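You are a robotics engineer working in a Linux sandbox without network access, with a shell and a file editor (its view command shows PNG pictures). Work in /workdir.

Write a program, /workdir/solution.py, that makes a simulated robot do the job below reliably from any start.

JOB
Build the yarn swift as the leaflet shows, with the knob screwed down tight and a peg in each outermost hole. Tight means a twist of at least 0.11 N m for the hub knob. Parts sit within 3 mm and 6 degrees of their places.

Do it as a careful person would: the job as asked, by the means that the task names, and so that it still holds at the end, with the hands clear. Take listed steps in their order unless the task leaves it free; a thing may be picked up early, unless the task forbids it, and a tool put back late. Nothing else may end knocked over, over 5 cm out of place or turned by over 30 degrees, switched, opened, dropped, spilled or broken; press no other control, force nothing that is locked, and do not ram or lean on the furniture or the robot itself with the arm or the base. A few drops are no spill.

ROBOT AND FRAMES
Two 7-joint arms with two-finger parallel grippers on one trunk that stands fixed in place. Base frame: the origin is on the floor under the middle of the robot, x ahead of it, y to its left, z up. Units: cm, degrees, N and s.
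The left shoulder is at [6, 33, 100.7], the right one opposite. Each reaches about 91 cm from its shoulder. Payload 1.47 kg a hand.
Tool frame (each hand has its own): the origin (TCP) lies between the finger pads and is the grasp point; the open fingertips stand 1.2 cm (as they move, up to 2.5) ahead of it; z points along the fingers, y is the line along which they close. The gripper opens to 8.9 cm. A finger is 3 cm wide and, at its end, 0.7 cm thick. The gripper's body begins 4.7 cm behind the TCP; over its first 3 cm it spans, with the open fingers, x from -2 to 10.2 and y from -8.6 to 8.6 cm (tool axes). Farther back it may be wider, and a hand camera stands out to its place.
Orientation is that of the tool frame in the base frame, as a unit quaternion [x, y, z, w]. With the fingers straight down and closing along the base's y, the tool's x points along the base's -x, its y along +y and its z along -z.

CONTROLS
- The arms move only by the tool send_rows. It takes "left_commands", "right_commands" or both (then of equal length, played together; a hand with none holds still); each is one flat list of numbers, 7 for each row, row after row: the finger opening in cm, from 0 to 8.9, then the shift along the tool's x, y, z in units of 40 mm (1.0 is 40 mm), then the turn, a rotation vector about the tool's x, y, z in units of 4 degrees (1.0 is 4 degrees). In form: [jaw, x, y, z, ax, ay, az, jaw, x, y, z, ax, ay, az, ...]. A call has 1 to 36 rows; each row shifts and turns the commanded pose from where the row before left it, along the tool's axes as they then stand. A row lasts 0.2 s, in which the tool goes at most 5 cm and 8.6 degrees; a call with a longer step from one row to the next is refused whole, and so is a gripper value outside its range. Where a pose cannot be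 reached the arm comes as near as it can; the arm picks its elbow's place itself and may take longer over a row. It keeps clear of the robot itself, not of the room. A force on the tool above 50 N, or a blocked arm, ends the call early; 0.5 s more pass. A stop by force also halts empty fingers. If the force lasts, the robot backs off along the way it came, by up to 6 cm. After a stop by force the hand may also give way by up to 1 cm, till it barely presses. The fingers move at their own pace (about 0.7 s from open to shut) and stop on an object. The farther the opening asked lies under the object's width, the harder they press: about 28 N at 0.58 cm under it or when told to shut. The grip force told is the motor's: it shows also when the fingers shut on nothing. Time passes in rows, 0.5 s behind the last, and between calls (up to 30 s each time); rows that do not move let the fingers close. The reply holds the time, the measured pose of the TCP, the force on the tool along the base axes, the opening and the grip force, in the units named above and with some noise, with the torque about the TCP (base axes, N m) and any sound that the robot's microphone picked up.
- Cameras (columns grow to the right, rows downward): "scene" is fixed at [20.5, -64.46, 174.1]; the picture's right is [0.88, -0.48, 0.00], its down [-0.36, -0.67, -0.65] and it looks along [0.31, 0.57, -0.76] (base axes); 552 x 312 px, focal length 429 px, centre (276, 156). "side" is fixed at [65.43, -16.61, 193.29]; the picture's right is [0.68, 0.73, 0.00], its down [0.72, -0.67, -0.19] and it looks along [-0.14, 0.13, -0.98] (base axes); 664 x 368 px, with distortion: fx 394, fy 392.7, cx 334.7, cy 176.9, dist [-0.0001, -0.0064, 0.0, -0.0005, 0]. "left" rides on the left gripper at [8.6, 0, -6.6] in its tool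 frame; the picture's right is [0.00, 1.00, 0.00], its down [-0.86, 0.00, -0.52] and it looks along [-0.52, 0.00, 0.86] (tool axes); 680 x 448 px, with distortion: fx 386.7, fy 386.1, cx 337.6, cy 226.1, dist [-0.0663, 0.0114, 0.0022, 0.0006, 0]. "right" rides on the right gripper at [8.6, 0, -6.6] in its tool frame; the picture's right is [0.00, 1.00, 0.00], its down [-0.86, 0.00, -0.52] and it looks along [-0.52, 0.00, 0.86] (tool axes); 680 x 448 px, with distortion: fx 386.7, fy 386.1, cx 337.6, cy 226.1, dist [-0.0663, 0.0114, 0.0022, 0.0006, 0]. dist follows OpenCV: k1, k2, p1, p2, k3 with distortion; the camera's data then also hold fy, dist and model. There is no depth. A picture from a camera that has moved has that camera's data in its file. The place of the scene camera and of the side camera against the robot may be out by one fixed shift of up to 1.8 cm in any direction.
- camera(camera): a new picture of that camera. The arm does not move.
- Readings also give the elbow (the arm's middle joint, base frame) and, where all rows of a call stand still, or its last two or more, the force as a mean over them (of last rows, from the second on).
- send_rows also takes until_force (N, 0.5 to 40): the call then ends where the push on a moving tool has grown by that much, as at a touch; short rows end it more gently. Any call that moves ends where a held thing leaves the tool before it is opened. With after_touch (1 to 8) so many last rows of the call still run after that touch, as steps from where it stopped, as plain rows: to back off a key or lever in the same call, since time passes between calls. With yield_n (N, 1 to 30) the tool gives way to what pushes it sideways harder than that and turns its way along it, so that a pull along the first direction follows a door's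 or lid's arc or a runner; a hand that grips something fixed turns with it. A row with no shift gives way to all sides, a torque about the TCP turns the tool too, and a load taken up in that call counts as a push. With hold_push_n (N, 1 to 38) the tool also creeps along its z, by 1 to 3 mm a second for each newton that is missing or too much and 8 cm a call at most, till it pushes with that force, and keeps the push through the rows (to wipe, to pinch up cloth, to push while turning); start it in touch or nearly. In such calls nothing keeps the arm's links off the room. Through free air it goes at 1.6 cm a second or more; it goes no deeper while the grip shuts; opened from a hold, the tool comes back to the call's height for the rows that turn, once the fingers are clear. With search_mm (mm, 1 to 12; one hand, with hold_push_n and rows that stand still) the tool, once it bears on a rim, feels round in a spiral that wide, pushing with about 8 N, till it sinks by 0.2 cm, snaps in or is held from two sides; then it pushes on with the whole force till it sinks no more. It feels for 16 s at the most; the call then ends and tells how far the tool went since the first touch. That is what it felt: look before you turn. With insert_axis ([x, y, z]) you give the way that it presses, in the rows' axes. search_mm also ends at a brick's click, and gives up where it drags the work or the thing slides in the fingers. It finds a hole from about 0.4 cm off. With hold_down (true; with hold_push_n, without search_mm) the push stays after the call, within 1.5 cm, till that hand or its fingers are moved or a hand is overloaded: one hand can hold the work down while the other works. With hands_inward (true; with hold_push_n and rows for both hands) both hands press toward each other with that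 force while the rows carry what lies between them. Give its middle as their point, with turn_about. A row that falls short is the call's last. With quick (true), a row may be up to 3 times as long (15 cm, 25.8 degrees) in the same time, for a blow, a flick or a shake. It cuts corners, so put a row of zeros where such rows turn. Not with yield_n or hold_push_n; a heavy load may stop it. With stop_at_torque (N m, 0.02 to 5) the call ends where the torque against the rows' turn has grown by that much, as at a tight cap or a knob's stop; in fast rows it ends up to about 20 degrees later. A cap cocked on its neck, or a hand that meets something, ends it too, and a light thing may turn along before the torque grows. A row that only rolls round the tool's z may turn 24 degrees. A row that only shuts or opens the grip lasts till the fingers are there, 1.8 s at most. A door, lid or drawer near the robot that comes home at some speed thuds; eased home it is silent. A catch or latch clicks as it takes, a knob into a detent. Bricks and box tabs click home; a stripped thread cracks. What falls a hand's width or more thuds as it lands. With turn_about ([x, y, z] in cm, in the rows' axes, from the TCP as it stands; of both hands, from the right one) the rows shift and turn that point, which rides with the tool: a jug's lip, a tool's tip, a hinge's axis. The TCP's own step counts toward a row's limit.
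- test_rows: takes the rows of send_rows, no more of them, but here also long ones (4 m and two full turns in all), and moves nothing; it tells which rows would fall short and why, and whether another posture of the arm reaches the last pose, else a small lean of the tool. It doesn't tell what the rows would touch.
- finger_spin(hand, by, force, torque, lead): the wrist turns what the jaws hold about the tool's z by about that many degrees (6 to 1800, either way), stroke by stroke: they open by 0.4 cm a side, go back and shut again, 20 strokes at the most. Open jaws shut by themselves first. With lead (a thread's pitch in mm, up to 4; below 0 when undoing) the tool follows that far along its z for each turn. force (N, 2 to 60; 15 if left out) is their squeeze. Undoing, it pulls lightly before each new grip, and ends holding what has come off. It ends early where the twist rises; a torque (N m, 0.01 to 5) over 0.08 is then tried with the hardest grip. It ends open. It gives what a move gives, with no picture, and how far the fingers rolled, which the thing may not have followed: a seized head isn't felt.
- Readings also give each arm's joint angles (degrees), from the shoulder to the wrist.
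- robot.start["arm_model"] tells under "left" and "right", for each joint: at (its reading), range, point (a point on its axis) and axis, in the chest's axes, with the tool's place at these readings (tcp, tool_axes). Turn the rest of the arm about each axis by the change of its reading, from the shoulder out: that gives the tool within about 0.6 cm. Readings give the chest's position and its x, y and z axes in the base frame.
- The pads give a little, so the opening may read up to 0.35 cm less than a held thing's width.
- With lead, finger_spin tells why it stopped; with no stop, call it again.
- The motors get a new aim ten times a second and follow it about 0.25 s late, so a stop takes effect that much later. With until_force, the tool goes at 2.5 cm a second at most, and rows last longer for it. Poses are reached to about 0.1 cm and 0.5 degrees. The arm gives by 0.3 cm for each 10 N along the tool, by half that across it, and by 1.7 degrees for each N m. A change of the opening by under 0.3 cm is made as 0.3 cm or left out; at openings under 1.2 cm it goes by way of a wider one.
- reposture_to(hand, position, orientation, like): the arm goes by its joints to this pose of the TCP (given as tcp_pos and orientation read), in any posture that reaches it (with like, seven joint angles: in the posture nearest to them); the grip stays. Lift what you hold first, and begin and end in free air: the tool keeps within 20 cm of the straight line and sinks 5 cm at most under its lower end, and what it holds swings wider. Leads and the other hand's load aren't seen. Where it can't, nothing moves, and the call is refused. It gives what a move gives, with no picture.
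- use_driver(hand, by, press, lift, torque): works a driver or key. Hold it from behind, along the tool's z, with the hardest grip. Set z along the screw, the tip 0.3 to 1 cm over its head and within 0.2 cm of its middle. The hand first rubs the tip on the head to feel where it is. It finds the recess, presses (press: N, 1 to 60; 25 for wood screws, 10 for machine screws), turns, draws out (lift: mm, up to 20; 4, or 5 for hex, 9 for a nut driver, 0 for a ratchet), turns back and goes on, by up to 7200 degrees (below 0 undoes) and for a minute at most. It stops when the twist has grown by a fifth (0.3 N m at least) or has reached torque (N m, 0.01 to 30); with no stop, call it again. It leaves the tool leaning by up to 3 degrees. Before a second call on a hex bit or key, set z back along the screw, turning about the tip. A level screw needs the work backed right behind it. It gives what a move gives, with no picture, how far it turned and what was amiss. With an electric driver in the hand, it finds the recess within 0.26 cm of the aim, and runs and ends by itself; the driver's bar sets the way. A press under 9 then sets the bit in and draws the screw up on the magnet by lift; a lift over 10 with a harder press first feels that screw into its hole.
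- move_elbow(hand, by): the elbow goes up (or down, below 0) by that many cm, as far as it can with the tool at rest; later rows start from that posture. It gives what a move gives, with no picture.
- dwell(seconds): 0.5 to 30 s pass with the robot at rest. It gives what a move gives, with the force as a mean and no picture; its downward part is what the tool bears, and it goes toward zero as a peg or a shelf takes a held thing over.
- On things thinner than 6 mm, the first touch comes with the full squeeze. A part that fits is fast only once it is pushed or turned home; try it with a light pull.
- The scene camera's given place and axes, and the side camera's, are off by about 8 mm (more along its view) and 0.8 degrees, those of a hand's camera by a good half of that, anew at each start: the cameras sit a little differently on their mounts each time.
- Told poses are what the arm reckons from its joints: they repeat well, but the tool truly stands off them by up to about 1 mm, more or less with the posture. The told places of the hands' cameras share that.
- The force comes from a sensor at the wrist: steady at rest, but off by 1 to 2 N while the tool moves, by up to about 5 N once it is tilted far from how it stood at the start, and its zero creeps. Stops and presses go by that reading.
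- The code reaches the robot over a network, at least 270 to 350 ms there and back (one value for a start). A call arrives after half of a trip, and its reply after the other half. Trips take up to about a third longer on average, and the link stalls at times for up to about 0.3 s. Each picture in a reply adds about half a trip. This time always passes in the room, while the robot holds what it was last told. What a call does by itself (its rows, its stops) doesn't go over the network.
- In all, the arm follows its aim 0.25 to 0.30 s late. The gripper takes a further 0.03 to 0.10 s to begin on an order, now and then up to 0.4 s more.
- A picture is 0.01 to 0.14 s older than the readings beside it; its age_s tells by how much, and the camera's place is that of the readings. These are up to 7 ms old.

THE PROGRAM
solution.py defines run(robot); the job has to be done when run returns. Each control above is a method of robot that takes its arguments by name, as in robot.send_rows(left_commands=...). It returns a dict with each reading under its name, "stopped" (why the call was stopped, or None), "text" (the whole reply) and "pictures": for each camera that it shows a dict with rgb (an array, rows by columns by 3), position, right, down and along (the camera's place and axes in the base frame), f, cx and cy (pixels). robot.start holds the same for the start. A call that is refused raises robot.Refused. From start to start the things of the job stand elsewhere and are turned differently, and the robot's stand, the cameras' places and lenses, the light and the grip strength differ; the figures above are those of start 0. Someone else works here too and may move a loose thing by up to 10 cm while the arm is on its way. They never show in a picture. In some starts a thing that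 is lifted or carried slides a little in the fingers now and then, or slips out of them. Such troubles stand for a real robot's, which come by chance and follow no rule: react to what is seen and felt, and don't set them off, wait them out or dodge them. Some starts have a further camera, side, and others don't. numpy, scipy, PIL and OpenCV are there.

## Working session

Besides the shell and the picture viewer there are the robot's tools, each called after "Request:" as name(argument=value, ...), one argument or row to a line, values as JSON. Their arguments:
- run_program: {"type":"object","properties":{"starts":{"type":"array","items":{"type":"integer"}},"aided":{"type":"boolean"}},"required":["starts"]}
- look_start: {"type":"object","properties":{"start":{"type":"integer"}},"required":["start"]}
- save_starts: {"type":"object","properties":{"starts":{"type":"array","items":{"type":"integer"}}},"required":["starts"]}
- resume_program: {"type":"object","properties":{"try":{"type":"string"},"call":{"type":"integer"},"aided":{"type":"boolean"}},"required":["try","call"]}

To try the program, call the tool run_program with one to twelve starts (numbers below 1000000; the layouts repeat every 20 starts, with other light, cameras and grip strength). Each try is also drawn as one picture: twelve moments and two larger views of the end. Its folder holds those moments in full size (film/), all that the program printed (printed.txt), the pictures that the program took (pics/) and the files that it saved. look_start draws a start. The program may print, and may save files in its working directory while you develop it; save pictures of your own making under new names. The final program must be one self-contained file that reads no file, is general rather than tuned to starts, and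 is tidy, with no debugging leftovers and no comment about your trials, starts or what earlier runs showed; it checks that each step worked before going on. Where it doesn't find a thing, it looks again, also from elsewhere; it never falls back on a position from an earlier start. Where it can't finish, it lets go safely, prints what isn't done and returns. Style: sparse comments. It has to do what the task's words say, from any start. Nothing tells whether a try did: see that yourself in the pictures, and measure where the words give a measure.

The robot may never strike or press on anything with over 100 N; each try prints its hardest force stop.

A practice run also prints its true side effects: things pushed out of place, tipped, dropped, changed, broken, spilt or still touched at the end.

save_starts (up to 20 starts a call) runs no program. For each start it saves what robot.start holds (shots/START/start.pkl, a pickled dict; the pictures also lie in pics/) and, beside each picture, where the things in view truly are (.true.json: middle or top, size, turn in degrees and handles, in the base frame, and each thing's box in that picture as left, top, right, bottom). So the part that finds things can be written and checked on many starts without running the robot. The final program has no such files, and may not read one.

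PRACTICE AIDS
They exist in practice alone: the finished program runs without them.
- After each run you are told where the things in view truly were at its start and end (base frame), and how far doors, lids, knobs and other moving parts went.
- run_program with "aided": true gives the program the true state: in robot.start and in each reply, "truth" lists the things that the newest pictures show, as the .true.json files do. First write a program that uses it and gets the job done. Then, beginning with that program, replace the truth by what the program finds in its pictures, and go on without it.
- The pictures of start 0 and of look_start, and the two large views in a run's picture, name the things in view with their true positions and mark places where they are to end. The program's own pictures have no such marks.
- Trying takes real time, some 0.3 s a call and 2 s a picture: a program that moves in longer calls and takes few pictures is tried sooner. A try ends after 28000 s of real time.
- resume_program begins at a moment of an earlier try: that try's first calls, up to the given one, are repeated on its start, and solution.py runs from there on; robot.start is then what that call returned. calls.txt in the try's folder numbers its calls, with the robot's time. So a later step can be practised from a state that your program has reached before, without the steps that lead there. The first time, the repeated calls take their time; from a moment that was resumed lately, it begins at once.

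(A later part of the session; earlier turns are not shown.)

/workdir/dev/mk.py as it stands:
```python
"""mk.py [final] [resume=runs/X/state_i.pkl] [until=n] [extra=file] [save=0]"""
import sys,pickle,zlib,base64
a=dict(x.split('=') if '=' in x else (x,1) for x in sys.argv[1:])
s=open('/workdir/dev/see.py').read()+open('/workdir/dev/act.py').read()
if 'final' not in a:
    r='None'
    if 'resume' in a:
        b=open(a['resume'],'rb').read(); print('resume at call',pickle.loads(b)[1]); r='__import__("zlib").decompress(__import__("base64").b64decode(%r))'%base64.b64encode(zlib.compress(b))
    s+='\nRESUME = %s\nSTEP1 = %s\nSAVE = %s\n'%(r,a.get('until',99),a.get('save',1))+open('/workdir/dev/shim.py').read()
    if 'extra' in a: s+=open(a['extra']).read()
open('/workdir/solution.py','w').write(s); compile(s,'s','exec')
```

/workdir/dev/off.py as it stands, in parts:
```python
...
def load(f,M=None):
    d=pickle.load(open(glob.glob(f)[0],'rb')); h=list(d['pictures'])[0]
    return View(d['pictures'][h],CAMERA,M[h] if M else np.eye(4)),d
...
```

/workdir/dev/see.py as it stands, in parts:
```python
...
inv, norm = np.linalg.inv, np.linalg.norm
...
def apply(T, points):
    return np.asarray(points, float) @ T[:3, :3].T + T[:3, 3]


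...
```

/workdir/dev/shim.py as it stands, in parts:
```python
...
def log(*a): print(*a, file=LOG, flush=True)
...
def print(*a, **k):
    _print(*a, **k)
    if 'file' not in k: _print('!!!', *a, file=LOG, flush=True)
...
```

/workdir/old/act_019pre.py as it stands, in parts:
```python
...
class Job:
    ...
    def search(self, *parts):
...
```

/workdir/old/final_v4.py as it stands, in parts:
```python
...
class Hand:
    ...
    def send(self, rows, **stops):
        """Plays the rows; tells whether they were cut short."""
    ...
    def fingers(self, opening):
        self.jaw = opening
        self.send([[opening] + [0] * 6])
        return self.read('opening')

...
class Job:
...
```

View /workdir/runs/035_start52/film.png

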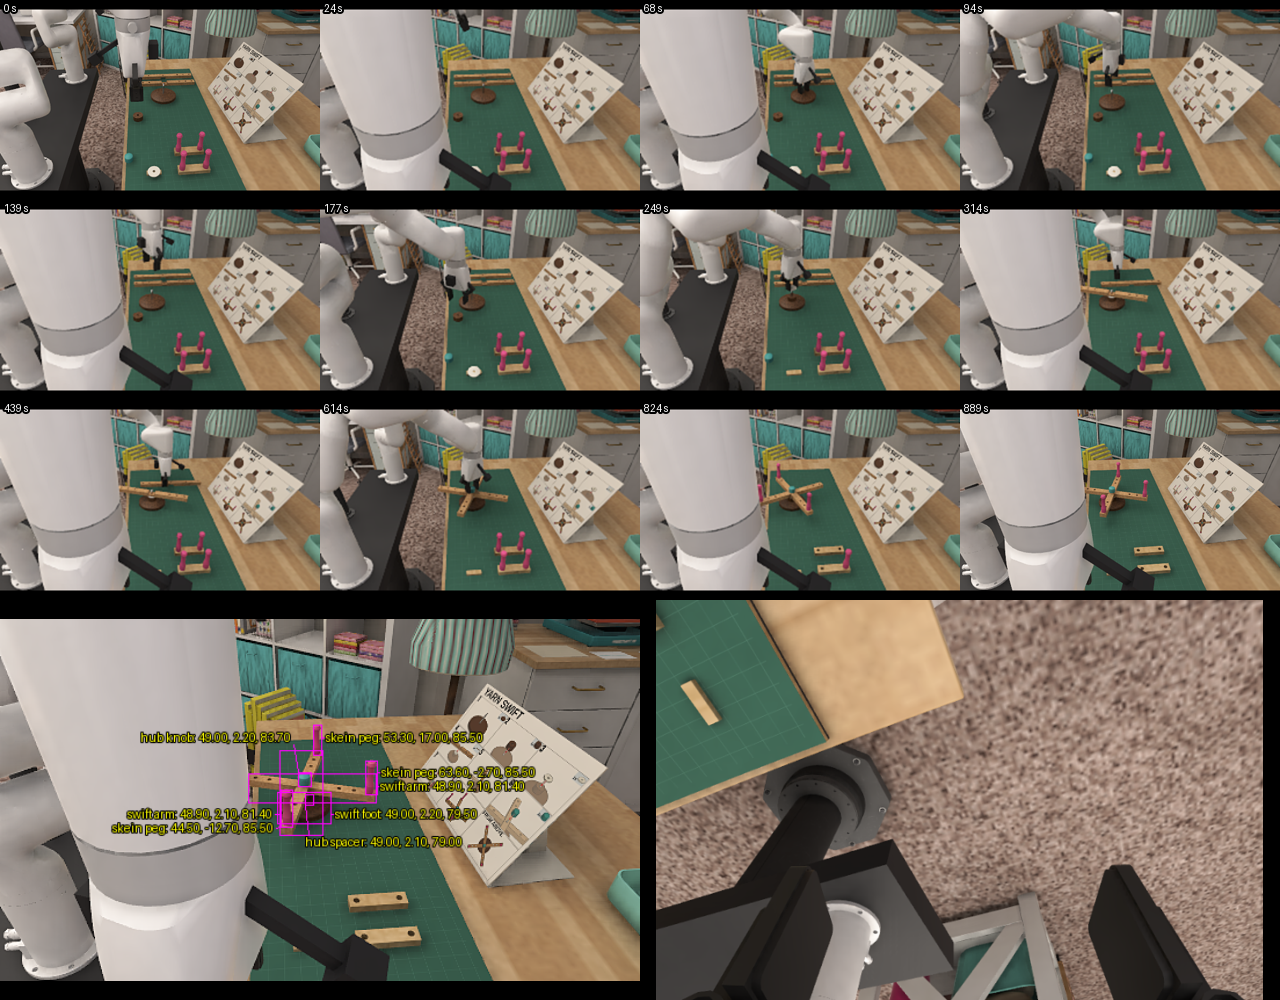

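```bash
cd /workdir; for d in runs/035_*; do echo -n "$(basename $d):$(grep -c finger_spin $d/calls.txt) "; done; echo; python - <<'EOF'
import glob,pickle,re
for d in sorted(glob.glob('runs/032_*')):
    last=max(int(re.search(r'#(\d+)',l).group(1)) for l in open(d+'/log.txt') if ' finger ' in l)
    out=[]
    for f in sorted(glob.glob(d+'/v_*.pkl')):
        if int(f[-8:-4])<=last: continue
        t=pickle.load(open(f,'rb'))['truth'] or []
        k=[x for x in t if 'knob' in x['name']]; o=[x for x in t if 'foot' in x['name']]
        if k and o: out.append((k[0]['yaw']-o[0]['yaw'])%360)
    print(d[-7:],'knob minus foot yaw: first',out[0],'last',out[-1],'range',min(out),max(out),len(out))
EOF
tail -3 runs/035_start53/calls.txt
```

```text
035_start50:3 035_start51:3 035_start52:3 035_start53:3 035_start54:3 035_start55:3 035_start57:3 035_start59:3 035_start60:3 035_start61:3 035_start62:3 035_start63:3 
start40 knob minus foot yaw: first 209.0 last 209.0 range 209.0 209.0 38
start41 knob minus foot yaw: first 307.0 last 307.0 range 307.0 307.0 40
start42 knob minus foot yaw: first 12.0 last 12.0 range 12.0 12.0 37
start43 knob minus foot yaw: first 111.0 last 111.0 range 111.0 111.0 33
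start44 knob minus foot yaw: first 217.0 last 217.0 range 217.0 217.0 34
start45 knob minus foot yaw: first 290.0 last 290.0 range 290.0 290.0 36
start46 knob minus foot yaw: first 256.0 last 256.0 range 256.0 256.0 43
start47 knob minus foot yaw: first 204.0 last 204.0 range 204.0 204.0 40
start48 knob minus foot yaw: first 48.0 last 47.0 range 47.0 48.0 165
start49 knob minus foot yaw: first 211.0 last 211.0 range 211.0 211.0 38
start56 knob minus foot yaw: first 53.0 last 53.0 range 53.0 53.0 39
start58 knob minus foot yaw: first 199.0 last 199.0 range 199.0 199.0 36
283 716.0 s send_rows
284 719.0 s reposture_to
285 721.1 s send_rows
```

```bash
cd /workdir; cat > solution.py <<'EOF'
import numpy as np
from scipy.spatial.transform import Rotation as R
def run(robot):
    X, Y = 43.8, -3.1
    Rm = R.from_euler('z', 59, degrees=True) * R.from_euler('x', 180, degrees=True)
    s = robot.reposture_to(hand='right', position=[X, Y, 100], orientation=Rm.as_quat().tolist(), like=[38, 0, 0, 100, 0, 80, 0])
    def truth():
        t = robot.camera(camera='right')['truth']
        k = [x for x in t if 'knob' in x['name']]; f = [x for x in t if 'foot' in x['name']]
        return (k[0]['yaw'], f[0]['yaw']) if k and f else None
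    def go(p, jaw, n, **k):
        d = R.from_quat(s['right_orientation']).inv().apply(np.array(p) - s['right_tcp_pos']) / 4 / n
        return robot.send_rows(right_commands=[float(v) for v in [jaw, *d, 0, 0, 0]] * n + [jaw, 0, 0, 0, 0, 0, 0], **k)
    s = go([X, Y, 90], 4.6, 5)
    s = go([X, Y, 85.5], 4.6, 12, until_force=4)
    s = robot.send_rows(right_commands=[0] * 7)
    z0 = robot.dwell(seconds=1)['right_wrist_torque'][2]
    out = [f"open {s['right_opening']} start {truth()}"]
    for i in range(12):
        robot.send_rows(right_commands=[0, 0, 0, 0, 0, 0, 0.25] + [0] * 14)
        tz = robot.dwell(seconds=0.5)['right_wrist_torque'][2] - z0
        out.append(f'{i + 1}deg {tz:.3f} {truth()}')
    print('; '.join(out))
EOF
```

```text
(no output)
```

Request:
resume_program(
  try="035_start53",
  call=285,
  aided=true,
)

```text
start 53: the program ran to its end; ended at 776 s after 42 calls; force stops 0; side effects: swift knob is still touched; picture: runs/036_start53/film.png
truly, at the start (base frame, cm): swift foot middle [43.9, -3.1, 79.5], turned 61.0 degrees; hub spacer middle [65.4, -18.1, 76.4], turned 25.0 degrees; slip washer middle [42.0, -32.8, 76.3], turned 90.0 degrees; swift arm middle [49.3, 18.7, 76.2], turned 173.0 degrees; swift arm middle [51.6, 33.2, 76.2], turned -180.0 degrees; skein peg middle [51.5, -24.8, 80.1], turned 90.0 degrees; skein peg middle [59.5, -24.7, 80.1], turned 90.0 degrees; skein peg middle [51.5, -32.8, 80.1], turned 90.0 degrees; skein peg middle [59.5, -32.7, 80.1], turned 90.0 degrees; hub knob middle [36.4, 9.0, 76.5], turned 163.0 degrees; swift project board middle [51.3, 0.2, 75.4], turned -90.0 degrees
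truly, at the end (base frame, cm): swift foot middle [43.9, -3.1, 79.5], turned 49.0 degrees; hub spacer middle [44.0, -3.1, 79.0], turned 36.0 degrees; slip washer middle [43.9, -3.1, 80.3], turned 49.0 degrees; swift arm middle [44.0, -3.1, 81.4], turned 103.0 degrees; swift arm middle [44.0, -3.2, 81.4], turned 15.0 degrees; skein peg middle [47.5, -18.2, 85.5], turned 75.0 degrees; skein peg middle [59.0, 0.8, 85.5], turned -21.0 degrees; skein peg middle [29.0, -7.1, 85.5], turned -24.0 degrees; skein peg middle [40.4, 11.9, 85.5], turned 78.0 degrees; hub knob middle [43.9, -3.1, 83.7], turned 136.0 degrees; swift project board middle [51.3, 0.2, 75.4], turned -90.0 degrees; yarn swift leaflet middle [85.8, 2.6, 87.3], turned -92.0 degrees
open 2.99 start (147.0, 49.0); 1deg 0.130 (146.0, 49.0); 2deg 0.140 (145.0, 49.0); 3deg 0.160 (144.0, 49.0); 4deg 0.150 (143.0, 49.0); 5deg 0.160 (142.0, 49.0); 6deg 0.160 (141.0, 49.0); 7deg 0.160 (140.0, 49.0); 8deg 0.160 (139.0, 49.0); 9deg 0.040 (138.0, 49.0); 10deg 0.130 (138.0, 49.0); 11deg 0.170 (137.0, 49.0); 12deg 0.170 (136.0, 49.0)
```

```bash
cd /workdir; cp old/final_v4.py solution.py; cmp solution.py runs/035_start53/solution.py && echo restored
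```

```text
restored
```

```bash
cd /workdir
cat > dev/x_twist.py <<'EOF'

_spin = Job.spin
def spin(self, hand, twist):
    ok = _spin(self, hand, twist)
    if ok:
        r, h = self.robot, hand.side
        def truth():
            t = r.camera(camera=h)['truth']
            k = [x for x in t if 'knob' in x['name']]; f = [x for x in t if 'foot' in x['name']]
            return (k[0]['yaw'], f[0]['yaw']) if k and f else None
        log('EXP text', hand.state['text'][:700].replace('\n', ' | '))
        z0 = r.dwell(seconds=1)[h + '_wrist_torque'][2]
        out = [f'asked {twist} z0 {z0} {truth()}']
        hand.fingers(0)
        out.append(f"shut {r.dwell(seconds=0.5)[h + '_wrist_torque'][2] - z0:.2f} {truth()}")
        for i in range(8):
            hand.send([[0, 0, 0, 0, 0, 0, 0.25], [0] * 7, [0] * 7])
            out.append(f"{r.dwell(seconds=0.5)[h + '_wrist_torque'][2] - z0:.2f}" + (f' {truth()}' if i % 4 == 3 else ''))
        log('EXP probe', '; '.join(out))
        hand.fingers(4.5)
    return ok
Job.spin = spin
EOF
python dev/mk.py until=6 extra=dev/x_twist.py save=0
```

```text
(no output)
```

Request:
run_program(
  starts=[104,105,106,107,108,109,110,111,112],
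  aided=true,
)

```text
start 104: the program ran to its end; ended at 597 s after 228 calls; force stops 0; side effects: none; picture: runs/037_start104/film.png
truly, at the start (base frame, cm): swift foot middle [45.0, 20.4, 79.5], turned -20.0 degrees; hub spacer middle [66.6, 5.5, 76.4], turned -97.0 degrees; slip washer middle [41.6, -20.0, 76.3], turned 90.0 degrees; swift arm middle [51.1, 38.1, 76.2], turned -180.0 degrees; swift arm middle [51.1, 46.1, 76.2], turned -180.0 degrees; skein peg middle [51.0, -11.9, 80.1], turned 90.0 degrees; skein peg middle [59.0, -11.8, 80.1], turned 90.0 degrees; skein peg middle [51.1, -19.9, 80.1], turned 90.0 degrees; skein peg middle [59.1, -19.8, 80.1], turned 90.0 degrees; hub knob middle [65.2, -11.1, 76.5], turned 142.0 degrees; swift project board middle [50.8, 13.1, 75.4], turned -90.0 degrees
truly, at the end (base frame, cm): swift foot middle [43.1, 7.9, 79.5], turned -40.0 degrees; hub spacer middle [43.1, 7.9, 79.0], turned -82.0 degrees; slip washer middle [43.2, 7.9, 80.3], turned 46.0 degrees; swift arm middle [43.2, 7.9, 81.4], turned 136.0 degrees; swift arm middle [43.2, 7.9, 81.4], turned 47.0 degrees; skein peg middle [51.0, -11.9, 80.1], turned 90.0 degrees; skein peg middle [59.0, -11.9, 80.1], turned 90.0 degrees; skein peg middle [51.1, -19.9, 80.1], turned 90.0 degrees; skein peg middle [59.1, -19.9, 80.1], turned 90.0 degrees; hub knob middle [43.1, 7.9, 83.7], turned -180.0 degrees
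Not done: put in peg 1, put in peg 2, put in peg 3, put in peg 4
calls 228 clock 597 real 998

start 105: the program ran to its end; ended at 616 s after 221 calls; force stops 0; side effects: none; picture: runs/037_start105/film.png
truly, at the start (base frame, cm): swift foot middle [29.6, 10.3, 79.5], turned 95.0 degrees; hub spacer middle [31.4, -7.9, 76.4], turned -174.0 degrees; slip washer middle [31.9, -30.4, 76.3], turned 90.0 degrees; swift arm middle [38.7, 26.2, 76.2], turned 13.0 degrees; swift arm middle [41.7, 35.6, 76.2], turned -180.0 degrees; skein peg middle [41.3, -22.4, 80.1], turned 90.0 degrees; skein peg middle [49.3, -22.4, 80.1], turned 90.0 degrees; skein peg middle [41.4, -30.4, 80.1], turned 90.0 degrees; skein peg middle [49.4, -30.4, 80.1], turned 90.0 degrees; hub knob middle [46.6, -37.0, 76.5], turned -55.0 degrees; swift project board middle [41.3, 2.6, 75.4], turned -90.0 degrees; yarn swift leaflet middle [76.2, -5.3, 87.3], turned -82.0 degrees
truly, at the end (base frame, cm): swift foot middle [33.7, 9.5, 79.5], turned 86.0 degrees; hub spacer middle [33.6, 9.5, 79.0], turned -144.0 degrees; slip washer middle [33.6, 9.4, 80.3], turned 136.0 degrees; swift arm middle [33.7, 9.4, 81.4], turned 3.0 degrees; swift arm middle [33.7, 9.4, 81.4], turned 93.0 degrees; skein peg middle [41.4, -22.4, 80.1], turned 90.0 degrees; skein peg middle [49.4, -22.4, 80.1], turned 90.0 degrees; skein peg middle [41.4, -30.4, 80.1], turned 90.0 degrees; skein peg middle [49.4, -30.4, 80.1], turned 90.0 degrees; hub knob middle [33.7, 9.5, 83.7], turned 6.0 degrees
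Not done: put in peg 1, put in peg 2, put in peg 3, put in peg 4
calls 221 clock 615 real 1020

start 106: the program ran to its end; ended at 563 s after 219 calls; force stops 0; side effects: none; picture: runs/037_start106/film.png
truly, at the start (base frame, cm): swift foot middle [52.4, -4.9, 79.5], turned -87.0 degrees; hub spacer middle [50.5, -37.4, 76.4], turned -102.0 degrees; slip washer middle [41.6, -32.3, 76.3], turned 90.0 degrees; swift arm middle [51.7, 25.7, 76.2], turned 180.0 degrees; swift arm middle [51.7, 33.7, 76.2], turned 180.0 degrees; skein peg middle [51.1, -24.3, 80.1], turned 90.0 degrees; skein peg middle [59.1, -24.3, 80.1], turned 90.0 degrees; skein peg middle [51.1, -32.3, 80.1], turned 90.0 degrees; skein peg middle [59.1, -32.3, 80.1], turned 90.0 degrees; hub knob middle [38.8, 9.5, 76.5], turned -130.0 degrees; swift project board middle [51.1, 0.7, 75.4], turned -90.0 degrees; yarn swift leaflet middle [84.6, 8.5, 87.3], turned -83.0 degrees
truly, at the end (base frame, cm): swift foot middle [47.2, -1.9, 79.5], turned -84.0 degrees; hub spacer middle [47.2, -1.9, 79.0], turned -59.0 degrees; slip washer middle [47.3, -1.8, 80.3], turned -166.0 degrees; swift arm middle [47.2, -1.9, 81.4], turned 168.0 degrees; swift arm middle [47.2, -1.9, 81.4], turned 78.0 degrees; skein peg middle [51.1, -24.3, 80.1], turned 90.0 degrees; skein peg middle [59.1, -24.3, 80.1], turned 90.0 degrees; skein peg middle [51.1, -32.3, 80.1], turned 90.0 degrees; skein peg middle [59.1, -32.3, 80.1], turned 90.0 degrees; hub knob middle [47.2, -1.9, 83.7], turned -147.0 degrees
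Not done: put in peg 1, put in peg 2, put in peg 3, put in peg 4
calls 219 clock 563 real 969

start 107: the program ran to its end; ended at 596 s after 223 calls; force stops 0; side effects: none; picture: runs/037_start107/film.png
truly, at the start (base frame, cm): swift foot middle [58.0, -0.6, 79.5], turned -9.0 degrees; hub spacer middle [38.1, 20.5, 76.4], turned 167.0 degrees; slip washer middle [41.7, -19.5, 76.3], turned 91.0 degrees; swift arm middle [49.2, 30.4, 76.2], turned -14.0 degrees; swift arm middle [50.8, 46.6, 76.2], turned -179.0 degrees; skein peg middle [51.1, -11.4, 80.1], turned 91.0 degrees; skein peg middle [59.1, -11.3, 80.1], turned 91.0 degrees; skein peg middle [51.2, -19.4, 80.1], turned 91.0 degrees; skein peg middle [59.2, -19.3, 80.1], turned 91.0 degrees; hub knob middle [54.2, -23.8, 76.5], turned 149.0 degrees; swift project board middle [50.8, 13.6, 75.4], turned -89.0 degrees
truly, at the end (base frame, cm): swift foot middle [42.6, 8.9, 79.5], turned 0.0 degrees; hub spacer middle [42.6, 8.8, 79.0], turned 147.0 degrees; slip washer middle [42.6, 8.9, 80.3], turned 67.0 degrees; swift arm middle [42.6, 8.8, 81.4], turned -46.0 degrees; swift arm middle [42.6, 8.9, 81.4], turned -137.0 degrees; skein peg middle [51.1, -11.4, 80.1], turned 91.0 degrees; skein peg middle [59.1, -11.3, 80.1], turned 91.0 degrees; skein peg middle [51.2, -19.4, 80.1], turned 91.0 degrees; skein peg middle [59.2, -19.3, 80.1], turned 91.0 degrees; hub knob middle [42.6, 8.9, 83.7], turned -157.0 degrees
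Not done: put in peg 1, put in peg 2, put in peg 3, put in peg 4
calls 223 clock 596 real 1008

start 108: the program ran to its end; ended at 645 s after 254 calls; force stops 0; side effects: none; picture: runs/037_start108/film.png
truly, at the start (base frame, cm): swift foot middle [45.5, 17.7, 79.5], turned -119.0 degrees; hub spacer middle [53.1, -5.2, 76.4], turned -86.0 degrees; slip washer middle [46.4, -21.1, 76.3], turned 89.0 degrees; swift arm middle [63.3, 37.0, 76.2], turned 1.0 degrees; swift arm middle [57.1, 44.7, 76.2], turned 179.0 degrees; skein peg middle [56.0, -13.2, 80.1], turned 89.0 degrees; skein peg middle [64.0, -13.3, 80.1], turned 89.0 degrees; skein peg middle [55.9, -21.2, 80.1], turned 89.0 degrees; skein peg middle [63.9, -21.3, 80.1], turned 89.0 degrees; hub knob middle [59.0, -27.9, 76.5], turned -126.0 degrees; swift project board middle [56.2, 11.8, 75.4], turned -91.0 degrees
truly, at the end (base frame, cm): swift foot middle [46.8, 7.1, 79.5], turned -143.0 degrees; hub spacer middle [46.9, 7.1, 79.0], turned -85.0 degrees; slip washer middle [46.9, 7.1, 80.3], turned 41.0 degrees; swift arm middle [46.9, 7.1, 81.4], turned -43.0 degrees; swift arm middle [46.9, 7.2, 81.4], turned 47.0 degrees; skein peg middle [56.0, -13.2, 80.1], turned 89.0 degrees; skein peg middle [64.0, -13.3, 80.1], turned 89.0 degrees; skein peg middle [55.9, -21.2, 80.1], turned 89.0 degrees; skein peg middle [63.9, -21.3, 80.1], turned 89.0 degrees; hub knob middle [46.8, 7.1, 83.7], turned -96.0 degrees
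Trying to screw down the knob: the knob is not where it was
Not done: put in peg 1, put in peg 2, put in peg 3, put in peg 4
calls 254 clock 645 real 1028

start 109: the program ran to its end; ended at 637 s after 227 calls; force stops 0; side effects: none; picture: runs/037_start109/film.png
truly, at the start (base frame, cm): swift foot middle [42.7, 26.8, 79.5], turned 126.0 degrees; hub spacer middle [33.4, 11.4, 76.4], turned -72.0 degrees; slip washer middle [32.0, -17.0, 76.3], turned 90.0 degrees; swift arm middle [42.0, 41.0, 76.2], turned 180.0 degrees; swift arm middle [42.0, 49.0, 76.2], turned -180.0 degrees; skein peg middle [41.5, -9.0, 80.1], turned 90.0 degrees; skein peg middle [49.5, -9.0, 80.1], turned 90.0 degrees; skein peg middle [41.5, -17.0, 80.1], turned 90.0 degrees; skein peg middle [49.5, -17.0, 80.1], turned 90.0 degrees; hub knob middle [55.4, -19.0, 76.5], turned -84.0 degrees; swift project board middle [41.5, 16.0, 75.4], turned -90.0 degrees
truly, at the end (base frame, cm): swift foot middle [44.2, 11.3, 79.5], turned 100.0 degrees; hub spacer middle [44.2, 11.3, 79.0], turned -93.0 degrees; slip washer middle [44.2, 11.2, 80.3], turned 145.0 degrees; swift arm middle [44.2, 11.3, 81.4], turned 132.0 degrees; swift arm middle [44.2, 11.3, 81.4], turned -139.0 degrees; skein peg middle [41.5, -9.0, 80.1], turned 90.0 degrees; skein peg middle [49.5, -9.0, 80.1], turned 90.0 degrees; skein peg middle [41.5, -17.0, 80.1], turned 90.0 degrees; skein peg middle [49.5, -17.0, 80.1], turned 90.0 degrees; hub knob middle [44.2, 11.3, 83.7], turned -48.0 degrees
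Not done: put in peg 1, put in peg 2, put in peg 3, put in peg 4
calls 227 clock 637 real 1174

start 110: the program ran to its end; ended at 619 s after 237 calls; force stops 0; side effects: none; picture: runs/037_start110/film.png
truly, at the start (base frame, cm): swift foot middle [48.1, 8.3, 79.5], turned 137.0 degrees; hub spacer middle [61.5, -0.9, 76.4], turned -156.0 degrees; slip washer middle [47.3, -22.3, 76.3], turned 90.0 degrees; swift arm middle [56.3, 28.2, 76.2], turned -164.0 degrees; swift arm middle [56.7, 43.8, 76.2], turned -180.0 degrees; skein peg middle [56.7, -14.2, 80.1], turned 90.0 degrees; skein peg middle [64.7, -14.1, 80.1], turned 90.0 degrees; skein peg middle [56.8, -22.2, 80.1], turned 90.0 degrees; skein peg middle [64.8, -22.1, 80.1], turned 90.0 degrees; hub knob middle [59.7, -28.4, 76.5], turned -92.0 degrees; swift project board middle [56.5, 10.8, 75.4], turned -90.0 degrees
truly, at the end (base frame, cm): swift foot middle [48.2, 8.3, 79.5], turned 128.0 degrees; hub spacer middle [48.2, 8.3, 79.0], turned -149.0 degrees; slip washer middle [48.2, 8.3, 80.3], turned 59.0 degrees; swift arm middle [48.2, 8.3, 81.4], turned 167.0 degrees; swift arm middle [48.2, 8.4, 81.4], turned 77.0 degrees; skein peg middle [56.7, -14.2, 80.1], turned 90.0 degrees; skein peg middle [64.7, -14.1, 80.1], turned 90.0 degrees; skein peg middle [56.8, -22.2, 80.1], turned 90.0 degrees; skein peg middle [64.8, -22.1, 80.1], turned 90.0 degrees; hub knob middle [48.2, 8.3, 83.7], turned -58.0 degrees
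Trying to put on the arm with the notch down: the fingers did not close on the arm with the notch down
Not done: put in peg 1, put in peg 2, put in peg 3, put in peg 4
calls 237 clock 618 real 1016

start 111: the program ran to its end; ended at 615 s after 225 calls; force stops 0; side effects: none; picture: runs/037_start111/film.png
truly, at the start (base frame, cm): swift foot middle [32.3, 28.9, 79.5], turned 169.0 degrees; hub spacer middle [30.2, -4.1, 76.4], turned 63.0 degrees; slip washer middle [31.7, -18.4, 76.3], turned 90.0 degrees; swift arm middle [41.5, 39.6, 76.2], turned -180.0 degrees; swift arm middle [41.5, 47.6, 76.2], turned -180.0 degrees; skein peg middle [41.2, -10.4, 80.1], turned 90.0 degrees; skein peg middle [49.2, -10.4, 80.1], turned 90.0 degrees; skein peg middle [41.2, -18.4, 80.1], turned 90.0 degrees; skein peg middle [49.2, -18.4, 80.1], turned 90.0 degrees; hub knob middle [47.1, -27.5, 76.5], turned 61.0 degrees; swift project board middle [41.1, 14.6, 75.4], turned -90.0 degrees; yarn swift leaflet middle [74.3, 17.0, 87.3], turned -96.0 degrees
truly, at the end (base frame, cm): swift foot middle [33.6, 11.5, 79.5], turned 129.0 degrees; hub spacer middle [33.6, 11.5, 79.0], turned 63.0 degrees; slip washer middle [33.6, 11.5, 80.3], turned 136.0 degrees; swift arm middle [33.6, 11.5, 81.4], turned 127.0 degrees; swift arm middle [33.6, 11.5, 81.4], turned -144.0 degrees; skein peg middle [41.2, -10.4, 80.1], turned 90.0 degrees; skein peg middle [49.2, -10.4, 80.1], turned 90.0 degrees; skein peg middle [41.2, -18.4, 80.1], turned 90.0 degrees; skein peg middle [49.2, -18.4, 80.1], turned 90.0 degrees; hub knob middle [33.6, 11.5, 83.7], turned 107.0 degrees
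Not done: put in peg 1, put in peg 2, put in peg 3, put in peg 4
calls 225 clock 615 real 1072

start 112: the program ran to its end; ended at 593 s after 225 calls; force stops 0; side effects: none; picture: runs/037_start112/film.png
truly, at the start (base frame, cm): swift foot middle [55.1, 7.3, 79.5], turned 105.0 degrees; hub spacer middle [42.0, -8.8, 76.4], turned 45.0 degrees; slip washer middle [46.8, -37.8, 76.3], turned 90.0 degrees; swift arm middle [57.2, 20.2, 76.2], turned 180.0 degrees; swift arm middle [57.2, 28.2, 76.2], turned 180.0 degrees; skein peg middle [56.4, -29.8, 80.1], turned 90.0 degrees; skein peg middle [64.4, -29.9, 80.1], turned 90.0 degrees; skein peg middle [56.3, -37.8, 80.1], turned 90.0 degrees; skein peg middle [64.3, -37.9, 80.1], turned 90.0 degrees; hub knob middle [38.4, -31.3, 76.5], turned 63.0 degrees; swift project board middle [56.5, -4.8, 75.4], turned -90.0 degrees
truly, at the end (base frame, cm): swift foot middle [48.1, 3.0, 79.5], turned 87.0 degrees; hub spacer middle [48.1, 3.0, 79.0], turned 50.0 degrees; slip washer middle [48.1, 3.0, 80.3], turned -169.0 degrees; swift arm middle [48.1, 3.0, 81.4], turned 157.0 degrees; swift arm middle [48.1, 3.0, 81.4], turned 67.0 degrees; skein peg middle [56.4, -29.8, 80.1], turned 90.0 degrees; skein peg middle [64.4, -29.9, 80.1], turned 90.0 degrees; skein peg middle [56.3, -37.8, 80.1], turned 90.0 degrees; skein peg middle [64.3, -37.9, 80.1], turned 90.0 degrees; hub knob middle [48.1, 3.0, 83.7], turned 98.0 degrees
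Not done: put in peg 1, put in peg 2, put in peg 3, put in peg 4
calls 225 clock 593 real 1027
```

```bash
cd /workdir; cp old/final_v4.py solution.py; grep -h 'EXP text' runs/037_*/log.txt | head -1; grep -h 'EXP probe' runs/037_*/log.txt
```

```text
EXP text clock: 554.8 | left_tcp_pos: [38.18, 65.82, 107.38] | left_orientation: [0.985, 0.175, -0.002, -0.003] | left_force: [-0.2, 0.4, -0.1] | left_mean force: [-0.2, 0.31, -0.04] | left_wrist_torque: [-0.05, 0.0, 0.0] | left_opening: 8.87 | left_grasp_force: 0.0 | left_joint angles: [-42.5, -3.8, -2.7, 103.7, -0.6, 80.1, -25.0] | left_elbow: [8.19, 35.41, 130.31] | right_tcp_pos: [43.15, 7.95, 85.52] | right_orientation: [0.785, 0.619, 0.0, 0.003] | right_force: [0.0, 0.1, 0.2] | right_mean force: [-0.04, -0.05, -0.01] | right_wrist_torque: [0.0, 0.0, 0.01] | right_opening: 4.41 | right_grasp_force: 0.2 | right_joint angles: [26.1, 24.8, 24.5, 105.9, -13.1, 52.2, -19.8] | right_elbow: [20.01, -23.7, 125.3] | chest position: [0.02, -0
EXP probe asked 0.16 z0 0.01 (-176.0, -40.0); shut 0.00 (-176.0, -40.0); 0.01; 0.02; 0.14; 0.04 (-178.0, -40.0); 0.04; 0.02; 0.10; 0.15 (-180.0, -40.0)
EXP probe asked 0.16 z0 0.02 (9.0, 87.0); shut 0.00 (9.0, 87.0); 0.18; 0.17; 0.25; 0.24 (6.0, 87.0); 0.21; 0.15; 0.08; 0.16 (6.0, 86.0)
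EXP probe asked 0.16 z0 0.02 (-142.0, -83.0); shut 0.05 (-143.0, -83.0); 0.08; 0.10; 0.14; 0.10 (-145.0, -83.0); 0.14; 0.13; 0.14; 0.21 (-147.0, -84.0)
EXP probe asked 0.16 z0 0.0 (-154.0, 0.0); shut -0.01 (-154.0, 0.0); 0.00; 0.05; 0.02; 0.06 (-156.0, 0.0); 0.09; -0.03; 0.09; 0.12 (-157.0, 0.0)
EXP probe asked 0.16 z0 0.0 (-90.0, -142.0); shut -0.02 (-90.0, -142.0); 0.13; 0.13; 0.14; 0.03 (-93.0, -143.0); 0.20; 0.07; 0.08; 0.15 (-96.0, -143.0)
EXP probe asked 0.16 z0 0.0 (-43.0, 100.0); shut 0.00 (-43.0, 100.0); 0.14; 0.07; 0.03; 0.08 (-46.0, 100.0); 0.11; 0.13; 0.12; 0.09 (-48.0, 100.0)
EXP probe asked 0.16 z0 0.01 (-52.0, 128.0); shut -0.03 (-52.0, 128.0); 0.00; 0.15; 0.14; 0.16 (-54.0, 128.0); 0.15; 0.16; 0.14; 0.16 (-58.0, 128.0)
EXP probe asked 0.16 z0 0.01 (111.0, 129.0); shut -0.03 (111.0, 129.0); 0.13; 0.13; 0.13; 0.17 (108.0, 129.0); 0.08; 0.03; 0.03; 0.10 (106.0, 129.0)
EXP probe asked 0.16 z0 0.0 (104.0, 87.0); shut -0.04 (104.0, 87.0); 0.08; 0.06; 0.07; 0.05 (101.0, 87.0); 0.06; 0.08; 0.09; 0.07 (98.0, 87.0)
```

```bash
cd /workdir
grep -n finger_spin runs/037_start112/calls.txt; grep -A32 ' finger ' runs/037_start112/log.txt | tail -34 | sed -E 's/ +/ /g' | cut -c1-200; cat > solution.py <<'EOF'
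import numpy as np
def run(robot):
    L = open('log.txt', 'w')
    h = 'right' if robot.start['right_tcp_pos'][2] < 95 else 'left'
    def truth():
        t = robot.camera(camera=h)['truth']
        k = [x for x in t if 'knob' in x['name']]; f = [x for x in t if 'foot' in x['name']]
        return (k[0]['yaw'], f[0]['yaw'], k[0]['centre'][2]) if k and f else None
    def rows(r, **k):
        s = robot.send_rows(**{h + '_commands': r}, **k)
        if 'heard' in s['text']: print('SOUND', [l for l in s['text'].splitlines() if 'heard' in l], file=L)
        return s
    def say(tag, s, look=False):
        print(tag, s[h + '_wrist_torque'], s[h + '_force'], 'j7', s[h + '_joint angles'][6], s[h + '_opening'], truth() if look else '', s['stopped'] or '', file=L, flush=True)
    say('open', robot.dwell(seconds=0.5), True)
    say('shut', rows([0] * 7), True)
    for i in range(20):
        say('loosen', rows([0, 0, 0, 0, 0, 0, -0.25] * 3), i % 4 == 3)
    for i in range(34):
        say('tighten', rows([0, 0, 0, 0, 0, 0, 0.25] * 3), i % 4 == 3 or i > 19 and i % 2)
    for i in range(30):
        say('push', rows([0, 0, 0, 0, 0, 0, 0.25] * 3, hold_push_n=20, hold_down=True), i % 3 == 2)
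    say('open', rows([4.5] + [0] * 6), True)
EOF
```

```text
182:182 433.5 s finger_spin
187:187 502.7 s finger_spin
193:193 547.8 s finger_spin
 #192 512s send_r r n=14 [48.11, 3.07, 85.46] F [-0.4, 0.1, 0.4] open 4.46 j [38, 23, 3, 105, -1, 52, 91] 
 #193 548s finger r n=0 [48.13, 3.04, 85.38] F [-0.3, 0.0, 0.1] open 4.39 j [32, 24, 9, 105, -4, 52, 51] {'fingers rolled': 359.0, 'strokes': 4} STOP the twist at the wrist rose to the torque asked fo
EXP text clock: 547.8 | left_tcp_pos: [38.19, 65.9, 107.3] | left_orientation: [0.985, 0.17, 0.001, 0.0] | left_force: [-0.2, 0.1, 0.2] | left_mean force: [-0.14, 0.17, 0.12] | left_wrist_torque: [0.0
 #194 550s dwell r n=0 [48.13, 3.04, 85.38] F [-0.3, 0.2, 0.1] open 4.39 j [32, 24, 9, 105, -4, 52, 51] 
 #196 552s send_r r n=1 [48.13, 3.04, 85.39] F [-0.3, 0.0, 0.4] open 2.97 j [32, 24, 9, 105, -4, 52, 51] 
 #197 553s dwell r n=0 [48.13, 3.04, 85.39] F [-0.2, -0.1, 0.5] open 2.97 j [32, 24, 9, 105, -4, 52, 51] 
 #199 555s send_r r n=3 [48.13, 3.03, 85.39] F [-0.2, -0.3, 0.5] open 2.9 j [32, 24, 9, 105, -4, 52, 51] 
 #200 556s dwell r n=0 [48.13, 3.04, 85.39] F [-0.2, -0.1, 0.3] open 2.87 j [32, 24, 9, 105, -4, 52, 51] 
 #201 558s send_r r n=3 [48.13, 3.04, 85.39] F [-0.1, -0.1, 0.4] open 2.87 j [32, 24, 9, 105, -4, 52, 52] 
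 #202 559s dwell r n=0 [48.13, 3.04, 85.39] F [-0.3, -0.1, 0.2] open 2.87 j [32, 24, 9, 105, -4, 52, 52] 
 #203 561s send_r r n=3 [48.13, 3.04, 85.39] F [-0.1, -0.2, 0.3] open 2.87 j [32, 24, 9, 105, -4, 52, 53] 
 #204 562s dwell r n=0 [48.13, 3.04, 85.39] F [-0.4, -0.2, 0.5] open 2.87 j [32, 24, 9, 105, -4, 52, 53] 
 #205 564s send_r r n=3 [48.13, 3.04, 85.39] F [-0.3, -0.1, 0.3] open 2.87 j [33, 24, 9, 105, -4, 52, 54] 
 #206 565s dwell r n=0 [48.13, 3.04, 85.39] F [-0.3, 0.0, 0.2] open 2.87 j [33, 24, 9, 105, -4, 52, 54] 
 #208 567s send_r r n=3 [48.12, 3.04, 85.39] F [-0.4, -0.2, 0.6] open 2.87 j [33, 24, 9, 105, -4, 52, 55] 
 #209 568s dwell r n=0 [48.12, 3.04, 85.39] F [-0.4, -0.1, 0.4] open 2.87 j [33, 24, 9, 105, -4, 52, 55] 
 #210 570s send_r r n=3 [48.12, 3.04, 85.39] F [-0.1, -0.1, 0.7] open 2.87 j [33, 24, 8, 105, -4, 52, 56] 
 #211 571s dwell r n=0 [48.12, 3.04, 85.39] F [-0.2, 0.0, 0.6] open 2.87 j [33, 24, 8, 105, -4, 52, 56] 
 #212 573s send_r r n=3 [48.12, 3.04, 85.39] F [-0.3, -0.2, 0.7] open 2.87 j [33, 24, 8, 105, -4, 52, 57] 
 #213 574s dwell r n=0 [48.12, 3.04, 85.38] F [-0.3, 0.0, 0.7] open 2.87 j [33, 24, 8, 105, -4, 52, 57] 
 #214 576s send_r r n=3 [48.12, 3.04, 85.39] F [-0.2, 0.0, 0.6] open 2.9 j [33, 24, 8, 105, -4, 52, 58] 
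 #215 577s dwell r n=0 [48.12, 3.04, 85.38] F [-0.3, -0.1, 0.5] open 2.9 j [33, 24, 8, 105, -3, 52, 58] 
EXP probe asked 0.16 z0 0.0 (104.0, 87.0); shut -0.04 (104.0, 87.0); 0.08; 0.06; 0.07; 0.05 (101.0, 87.0); 0.06; 0.08; 0.09; 0.07 (98.0, 87.0)
 #217 579s send_r r n=1 [48.12, 3.04, 85.38] F [-0.2, 0.0, 0.4] open 4.46 j [33, 24, 8, 105, -3, 52, 58] 
 #218 581s send_r r n=5 [48.05, 3.05, 91.4] F [-0.1, 0.0, 0.2] open 4.46 j [33, 19, 8, 101, -3, 60, 58] 
 #219 582s send_r r n=2 [48.17, 3.02, 91.76] F [-0.2, -0.1, 0.4] open 4.46 j [33, 19, 8, 101, -3, 60, 58] 
#220 look r in over_hub [48.12 3.11 91.78] hd -15.3 tilt 0.0
 see_hub foot [48.03 3.16 75.36] hd -0.0 tilt 0.0 d [-0.01 0.04 0.05] [-0. 0. -0.] sc 263 su 0.43 h 0 true [48.1, 3.0] z 75.3 yaw 87.0 tilt 0
 sits knob [48.02 3.18 82.53] hd 0.0 tilt 0.1 d [-0.01 0.02 0.02] [-0.03 0.11 0. ] sc 120 su 0.55 h 0 true [48.1, 3.0] z 82.5 yaw 98.0 tilt 0
 #221 584s send_r r n=1 [48.17, 3.03, 91.76] F [-0.2, 0.0, 0.5] open 5.64 j [33, 19, 8, 101, -3, 60, 58] 
 #222 586s send_r r n=4 [48.16, 3.1, 95.86] F [-0.2, 0.1, 0.4] open 5.64 j [33, 17, 9, 97, -2, 66, 58] 
 #223 588s send_r r n=5 [48.12, 3.09, 107.22] F [-0.2, 0.2, 0.3] open 5.64 j [33, 16, 9, 80, -2, 85, 57] 
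 #224 591s repost r n=0 [38.13, -65.91, 107.31] F [-0.4, 0.1, 0.5] open 5.64 j [-33, -4, -12, 104, -1, 80, -25] 
 #225 593s send_r r n=2 [37.93, -66.19, 107.3] F [0.0, 0.2, 0.4] open 5.64 j [-33, -4, -12, 104, -1, 80, -25] 
```

Request:
resume_program(
  try="037_start112",
  call=193,
  aided=true,
)

```text
start 112: the program ran to its end; ended at 695 s after 117 calls; force stops 0; side effects: swift lower is still touched; picture: runs/038_start112/film.png
truly, at the start (base frame, cm): swift foot middle [55.1, 7.3, 79.5], turned 105.0 degrees; hub spacer middle [42.0, -8.8, 76.4], turned 45.0 degrees; slip washer middle [46.8, -37.8, 76.3], turned 90.0 degrees; swift arm middle [57.2, 20.2, 76.2], turned 180.0 degrees; swift arm middle [57.2, 28.2, 76.2], turned 180.0 degrees; skein peg middle [56.4, -29.8, 80.1], turned 90.0 degrees; skein peg middle [64.4, -29.9, 80.1], turned 90.0 degrees; skein peg middle [56.3, -37.8, 80.1], turned 90.0 degrees; skein peg middle [64.3, -37.9, 80.1], turned 90.0 degrees; hub knob middle [38.4, -31.3, 76.5], turned 63.0 degrees; swift project board middle [56.5, -4.8, 75.4], turned -90.0 degrees
truly, at the end (base frame, cm): swift foot middle [48.3, 3.2, 79.5], turned 66.0 degrees; hub spacer middle [48.3, 3.2, 79.0], turned 14.0 degrees; slip washer middle [48.3, 3.2, 80.3], turned 149.0 degrees; swift arm middle [48.3, 3.2, 81.4], turned 112.0 degrees; swift arm middle [48.3, 3.2, 81.4], turned 23.0 degrees; skein peg middle [56.4, -29.8, 80.1], turned 90.0 degrees; skein peg middle [64.4, -29.9, 80.1], turned 90.0 degrees; skein peg middle [56.3, -37.8, 80.1], turned 90.0 degrees; skein peg middle [64.3, -37.9, 80.1], turned 90.0 degrees; hub knob middle [48.3, 3.2, 83.7], turned 72.0 degrees; swift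 project board middle [56.5, -4.8, 75.4], turned -90.0 degrees; yarn swift leaflet middle [91.8, -5.0, 87.3], turned -87.0 degrees
```

```bash
cd /workdir; cp solution.py dev/x_sweep.py; cp old/final_v4.py solution.py; cut -c1-150 runs/038_start112/log.txt
```

```text
open [-0.01, -0.01, 0.0] [-0.2, 0.1, 0.1] j7 50.8 4.39 (104.0, 87.0, 83.7) 
shut [-0.01, -0.03, -0.01] [-0.4, 0.1, 0.4] j7 50.8 2.97 (104.0, 87.0, 83.7) 
loosen [0.0, 0.0, -0.11] [-0.4, 0.1, 0.4] j7 47.9 2.97  
loosen [-0.02, -0.01, -0.09] [-0.2, -0.2, 0.3] j7 45.3 2.97  
loosen [-0.15, -0.03, -0.1] [-0.1, 0.6, 0.0] j7 42.4 2.97  
loosen [-0.01, -0.05, -0.05] [-0.6, 0.2, 0.3] j7 39.9 2.97 (115.0, 87.0, 83.7) 
loosen [0.01, -0.05, -0.04] [-0.7, 0.1, 0.4] j7 36.8 2.97  
loosen [-0.02, -0.04, -0.03] [-0.3, 0.0, 0.5] j7 34.2 2.97  
loosen [-0.02, -0.04, -0.02] [-0.3, -0.1, 0.4] j7 31.3 2.97  
loosen [0.0, -0.04, -0.02] [-0.4, 0.0, 0.3] j7 28.4 2.97 (127.0, 87.0, 83.7) 
loosen [0.0, -0.02, -0.02] [-0.3, 0.2, 0.4] j7 25.5 2.97  
loosen [0.03, 0.0, -0.01] [-0.2, -0.1, 0.6] j7 22.7 2.9  
loosen [0.02, -0.02, -0.03] [-0.2, -0.1, 0.4] j7 20.2 2.87  
loosen [-0.03, -0.03, -0.02] [-0.3, 0.3, 0.5] j7 17.0 2.87 (140.0, 87.0, 83.7) 
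loosen [-0.02, -0.02, -0.02] [-0.3, 0.1, 0.6] j7 13.8 2.87  
loosen [-0.03, -0.03, -0.03] [-0.3, 0.1, 0.7] j7 11.2 2.87  
loosen [0.01, -0.03, -0.01] [-0.3, -0.1, 0.6] j7 8.3 2.87  
loosen [0.03, 0.0, -0.03] [-0.1, -0.2, 0.6] j7 5.5 2.87 (153.0, 87.0, 83.7) 
loosen [0.02, -0.04, -0.01] [-0.3, -0.2, 0.2] j7 2.9 2.87  
loosen [0.0, -0.02, -0.01] [-0.3, 0.1, 0.4] j7 0.2 2.87  
loosen [0.02, -0.02, -0.02] [-0.3, -0.1, 0.3] j7 -2.9 2.87  
loosen [-0.02, -0.02, -0.02] [-0.1, 0.0, 0.5] j7 -5.5 2.87 (164.0, 87.0, 83.7) 
tighten [-0.01, -0.02, 0.01] [-0.3, 0.1, 0.4] j7 -2.9 2.87  
tighten [-0.02, -0.03, 0.01] [-0.1, 0.4, 0.4] j7 -0.2 2.87  
tighten [-0.01, -0.05, 0.02] [-0.2, 0.0, 0.5] j7 2.5 2.87  
tighten [-0.04, -0.04, 0.02] [-0.4, 0.3, 0.4] j7 5.3 2.87 (153.0, 87.0, 83.7) 
tighten [-0.01, -0.05, 0.02] [-0.3, 0.1, 0.4] j7 8.4 2.87  
tighten [0.01, -0.04, 0.02] [-0.2, -0.1, 0.5] j7 11.3 2.87  
tighten [0.02, -0.03, 0.03] [-0.2, 0.0, 0.6] j7 14.2 2.87  
tighten [-0.03, -0.02, 0.02] [-0.2, 0.3, 0.4] j7 16.7 2.87 (141.0, 87.0, 83.7) 
tighten [0.01, -0.02, 0.02] [-0.1, 0.0, 0.4] j7 19.5 2.87  
tighten [-0.04, -0.04, 0.02] [-0.2, 0.4, 0.2] j7 22.3 2.87  
tighten [-0.01, -0.03, 0.03] [-0.3, 0.2, 0.4] j7 25.3 2.87  
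tighten [-0.01, 0.0, 0.02] [0.1, 0.1, 0.3] j7 27.8 2.87 (129.0, 87.0, 83.7) 
tighten [0.01, -0.03, 0.01] [0.0, -0.2, 0.3] j7 30.7 2.87  
tighten [-0.02, -0.05, 0.03] [-0.4, 0.2, 0.3] j7 33.7 2.87  
tighten [0.01, -0.03, 0.04] [-0.4, 0.3, 0.3] j7 36.6 2.87  
tighten [-0.01, -0.07, 0.06] [-0.4, 0.0, 0.4] j7 39.2 2.87 (117.0, 87.0, 83.7) 
tighten [-0.03, -0.07, 0.07] [-0.1, 0.0, 0.1] j7 41.9 2.87  
tighten [0.01, 0.01, 0.1] [-0.1, -0.2, 0.2] j7 44.9 2.87  
tighten [-0.03, 0.0, 0.11] [-0.2, 0.3, 0.4] j7 47.6 2.87  
tighten [0.03, -0.04, 0.13] [-0.2, 0.0, 0.3] j7 50.4 2.87 (106.0, 87.0, 83.7) 
tighten [0.01, -0.05, 0.17] [-0.2, -0.5, 0.5] j7 53.3 2.87  
tighten [-0.01, -0.03, 0.18] [-0.2, -0.1, 0.5] j7 56.1 2.87 (100.0, 87.0, 83.7) 
tighten [0.0, -0.01, 0.17] [-0.3, 0.4, 0.5] j7 58.8 2.9  
tighten [-0.06, -0.02, 0.19] [0.0, 0.2, 0.4] j7 61.7 2.9 (95.0, 87.0, 83.7) 
tighten [-0.04, -0.03, 0.29] [-0.2, 0.0, 0.4] j7 64.4 2.9  
tighten [-0.03, -0.05, 0.22] [-0.2, 0.5, 0.2] j7 67.4 2.97 (91.0, 85.0, 83.7) 
tighten [-0.02, -0.03, 0.31] [-0.2, 0.3, 0.3] j7 69.9 2.87  
tighten [-0.04, -0.03, 0.29] [-0.1, 0.3, 0.4] j7 72.7 2.87 (86.0, 80.0, 83.7) 
tighten [-0.04, -0.09, 0.3] [-0.3, 0.3, 0.6] j7 75.8 2.87  
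tighten [-0.01, -0.06, 0.21] [0.1, 2.0, 0.4] j7 78.5 2.87 (80.0, 74.0, 83.7) 
tighten [-0.01, -0.02, 0.23] [-0.2, 0.5, 0.3] j7 81.1 2.97  
tighten [0.01, -0.02, 0.27] [0.3, 0.7, 0.2] j7 84.1 2.97 (77.0, 71.0, 83.7) 
tighten [0.04, -0.08, 0.31] [-0.3, 0.2, 0.2] j7 86.8 2.97  
tighten [0.0, -0.02, 0.3] [-0.1, 0.5, 0.4] j7 89.7 2.97 (75.0, 69.0, 83.7) 
push [-0.07, 0.03, 0.14] [-6.0, -4.6, 13.5] j7 93.2 2.97  
push [-0.17, 0.03, 0.38] [-8.8, -7.2, 20.5] j7 95.4 2.97  
push [-0.19, -0.01, 0.36] [-7.0, -5.8, 19.4] j7 98.1 3.0 (74.0, 68.0, 83.7) 
push [-0.1, 0.15, 0.29] [-8.0, -6.4, 21.3] j7 101.4 3.0  
push [-0.17, 0.03, 0.36] [-6.8, -5.7, 19.3] j7 104.0 3.0  
push [-0.12, 0.01, 0.33] [-7.4, -6.0, 20.6] j7 107.0 2.97 (74.0, 68.0, 83.7) 
push [-0.23, 0.0, 0.18] [-7.8, -5.7, 20.9] j7 109.7 2.97  
push [-0.22, 0.01, 0.13] [-6.9, -4.0, 20.2] j7 112.6 2.97  
push [-0.09, -0.04, 0.22] [-7.1, -4.3, 20.0] j7 115.5 2.97 (74.0, 68.0, 83.7) 
push [-0.1, 0.0, 0.17] [-6.3, -3.9, 19.7] j7 118.5 2.87  
push [-0.14, -0.01, 0.31] [-6.1, -2.8, 19.5] j7 121.0 2.9  
push [-0.11, 0.01, 0.38] [-5.9, -2.9, 19.3] j7 123.8 2.87 (73.0, 67.0, 83.7) 
push [-0.13, 0.01, 0.35] [-5.4, -2.6, 18.9] j7 126.8 2.97  
push [-0.13, 0.04, 0.35] [-4.8, -0.9, 18.4] j7 129.6 2.97  
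push [-0.12, 0.07, 0.37] [-3.5, -1.2, 19.4] j7 132.3 2.97 (73.0, 67.0, 83.7) 
push [-0.15, 0.07, 0.38] [-3.3, -1.1, 19.6] j7 135.3 2.97  
push [-0.14, 0.09, 0.33] [-2.7, 0.7, 18.6] j7 138.1 2.97  
push [-0.22, 0.08, 0.32] [-4.4, -0.9, 21.0] j7 140.9 3.0 (73.0, 67.0, 83.7) 
push [-0.18, 0.01, 0.28] [-3.8, 0.2, 20.7] j7 143.5 3.0  
push [-0.17, 0.0, 0.23] [-2.8, 0.6, 19.0] j7 146.6 3.0  
push [-0.14, 0.05, 0.15] [-1.9, 0.8, 19.7] j7 149.5 3.0 (73.0, 67.0, 83.7) 
push [-0.13, 0.05, 0.16] [-2.3, 0.4, 20.0] j7 152.1 2.97  
push [-0.17, -0.04, 0.14] [-2.1, 0.5, 19.9] j7 154.8 2.97  
push [-0.14, 0.07, 0.15] [-1.8, 0.5, 20.1] j7 158.0 2.97 (73.0, 67.0, 83.7) 
push [-0.19, -0.1, 0.17] [-2.6, 0.4, 20.1] j7 160.3 2.97  
push [-0.13, 0.0, 0.2] [-0.7, 0.7, 19.4] j7 163.6 2.97  
push [-0.3, -0.11, 0.32] [-0.9, -0.4, 19.9] j7 165.8 2.87 (73.0, 66.0, 83.7) 
push [-0.22, 0.06, 0.42] [-0.9, 0.1, 21.3] j7 168.8 2.9  
push [-0.26, -0.02, 0.47] [-0.8, 0.6, 21.0] j7 171.0 2.9  
push [-0.22, -0.09, 0.43] [-0.4, 0.8, 19.6] j7 174.1 2.97 (72.0, 66.0, 83.7) 
open [-0.04, 0.09, 0.03] [0.1, 0.8, 17.4] j7 174.8 4.29 (72.0, 66.0, 83.7) 
```

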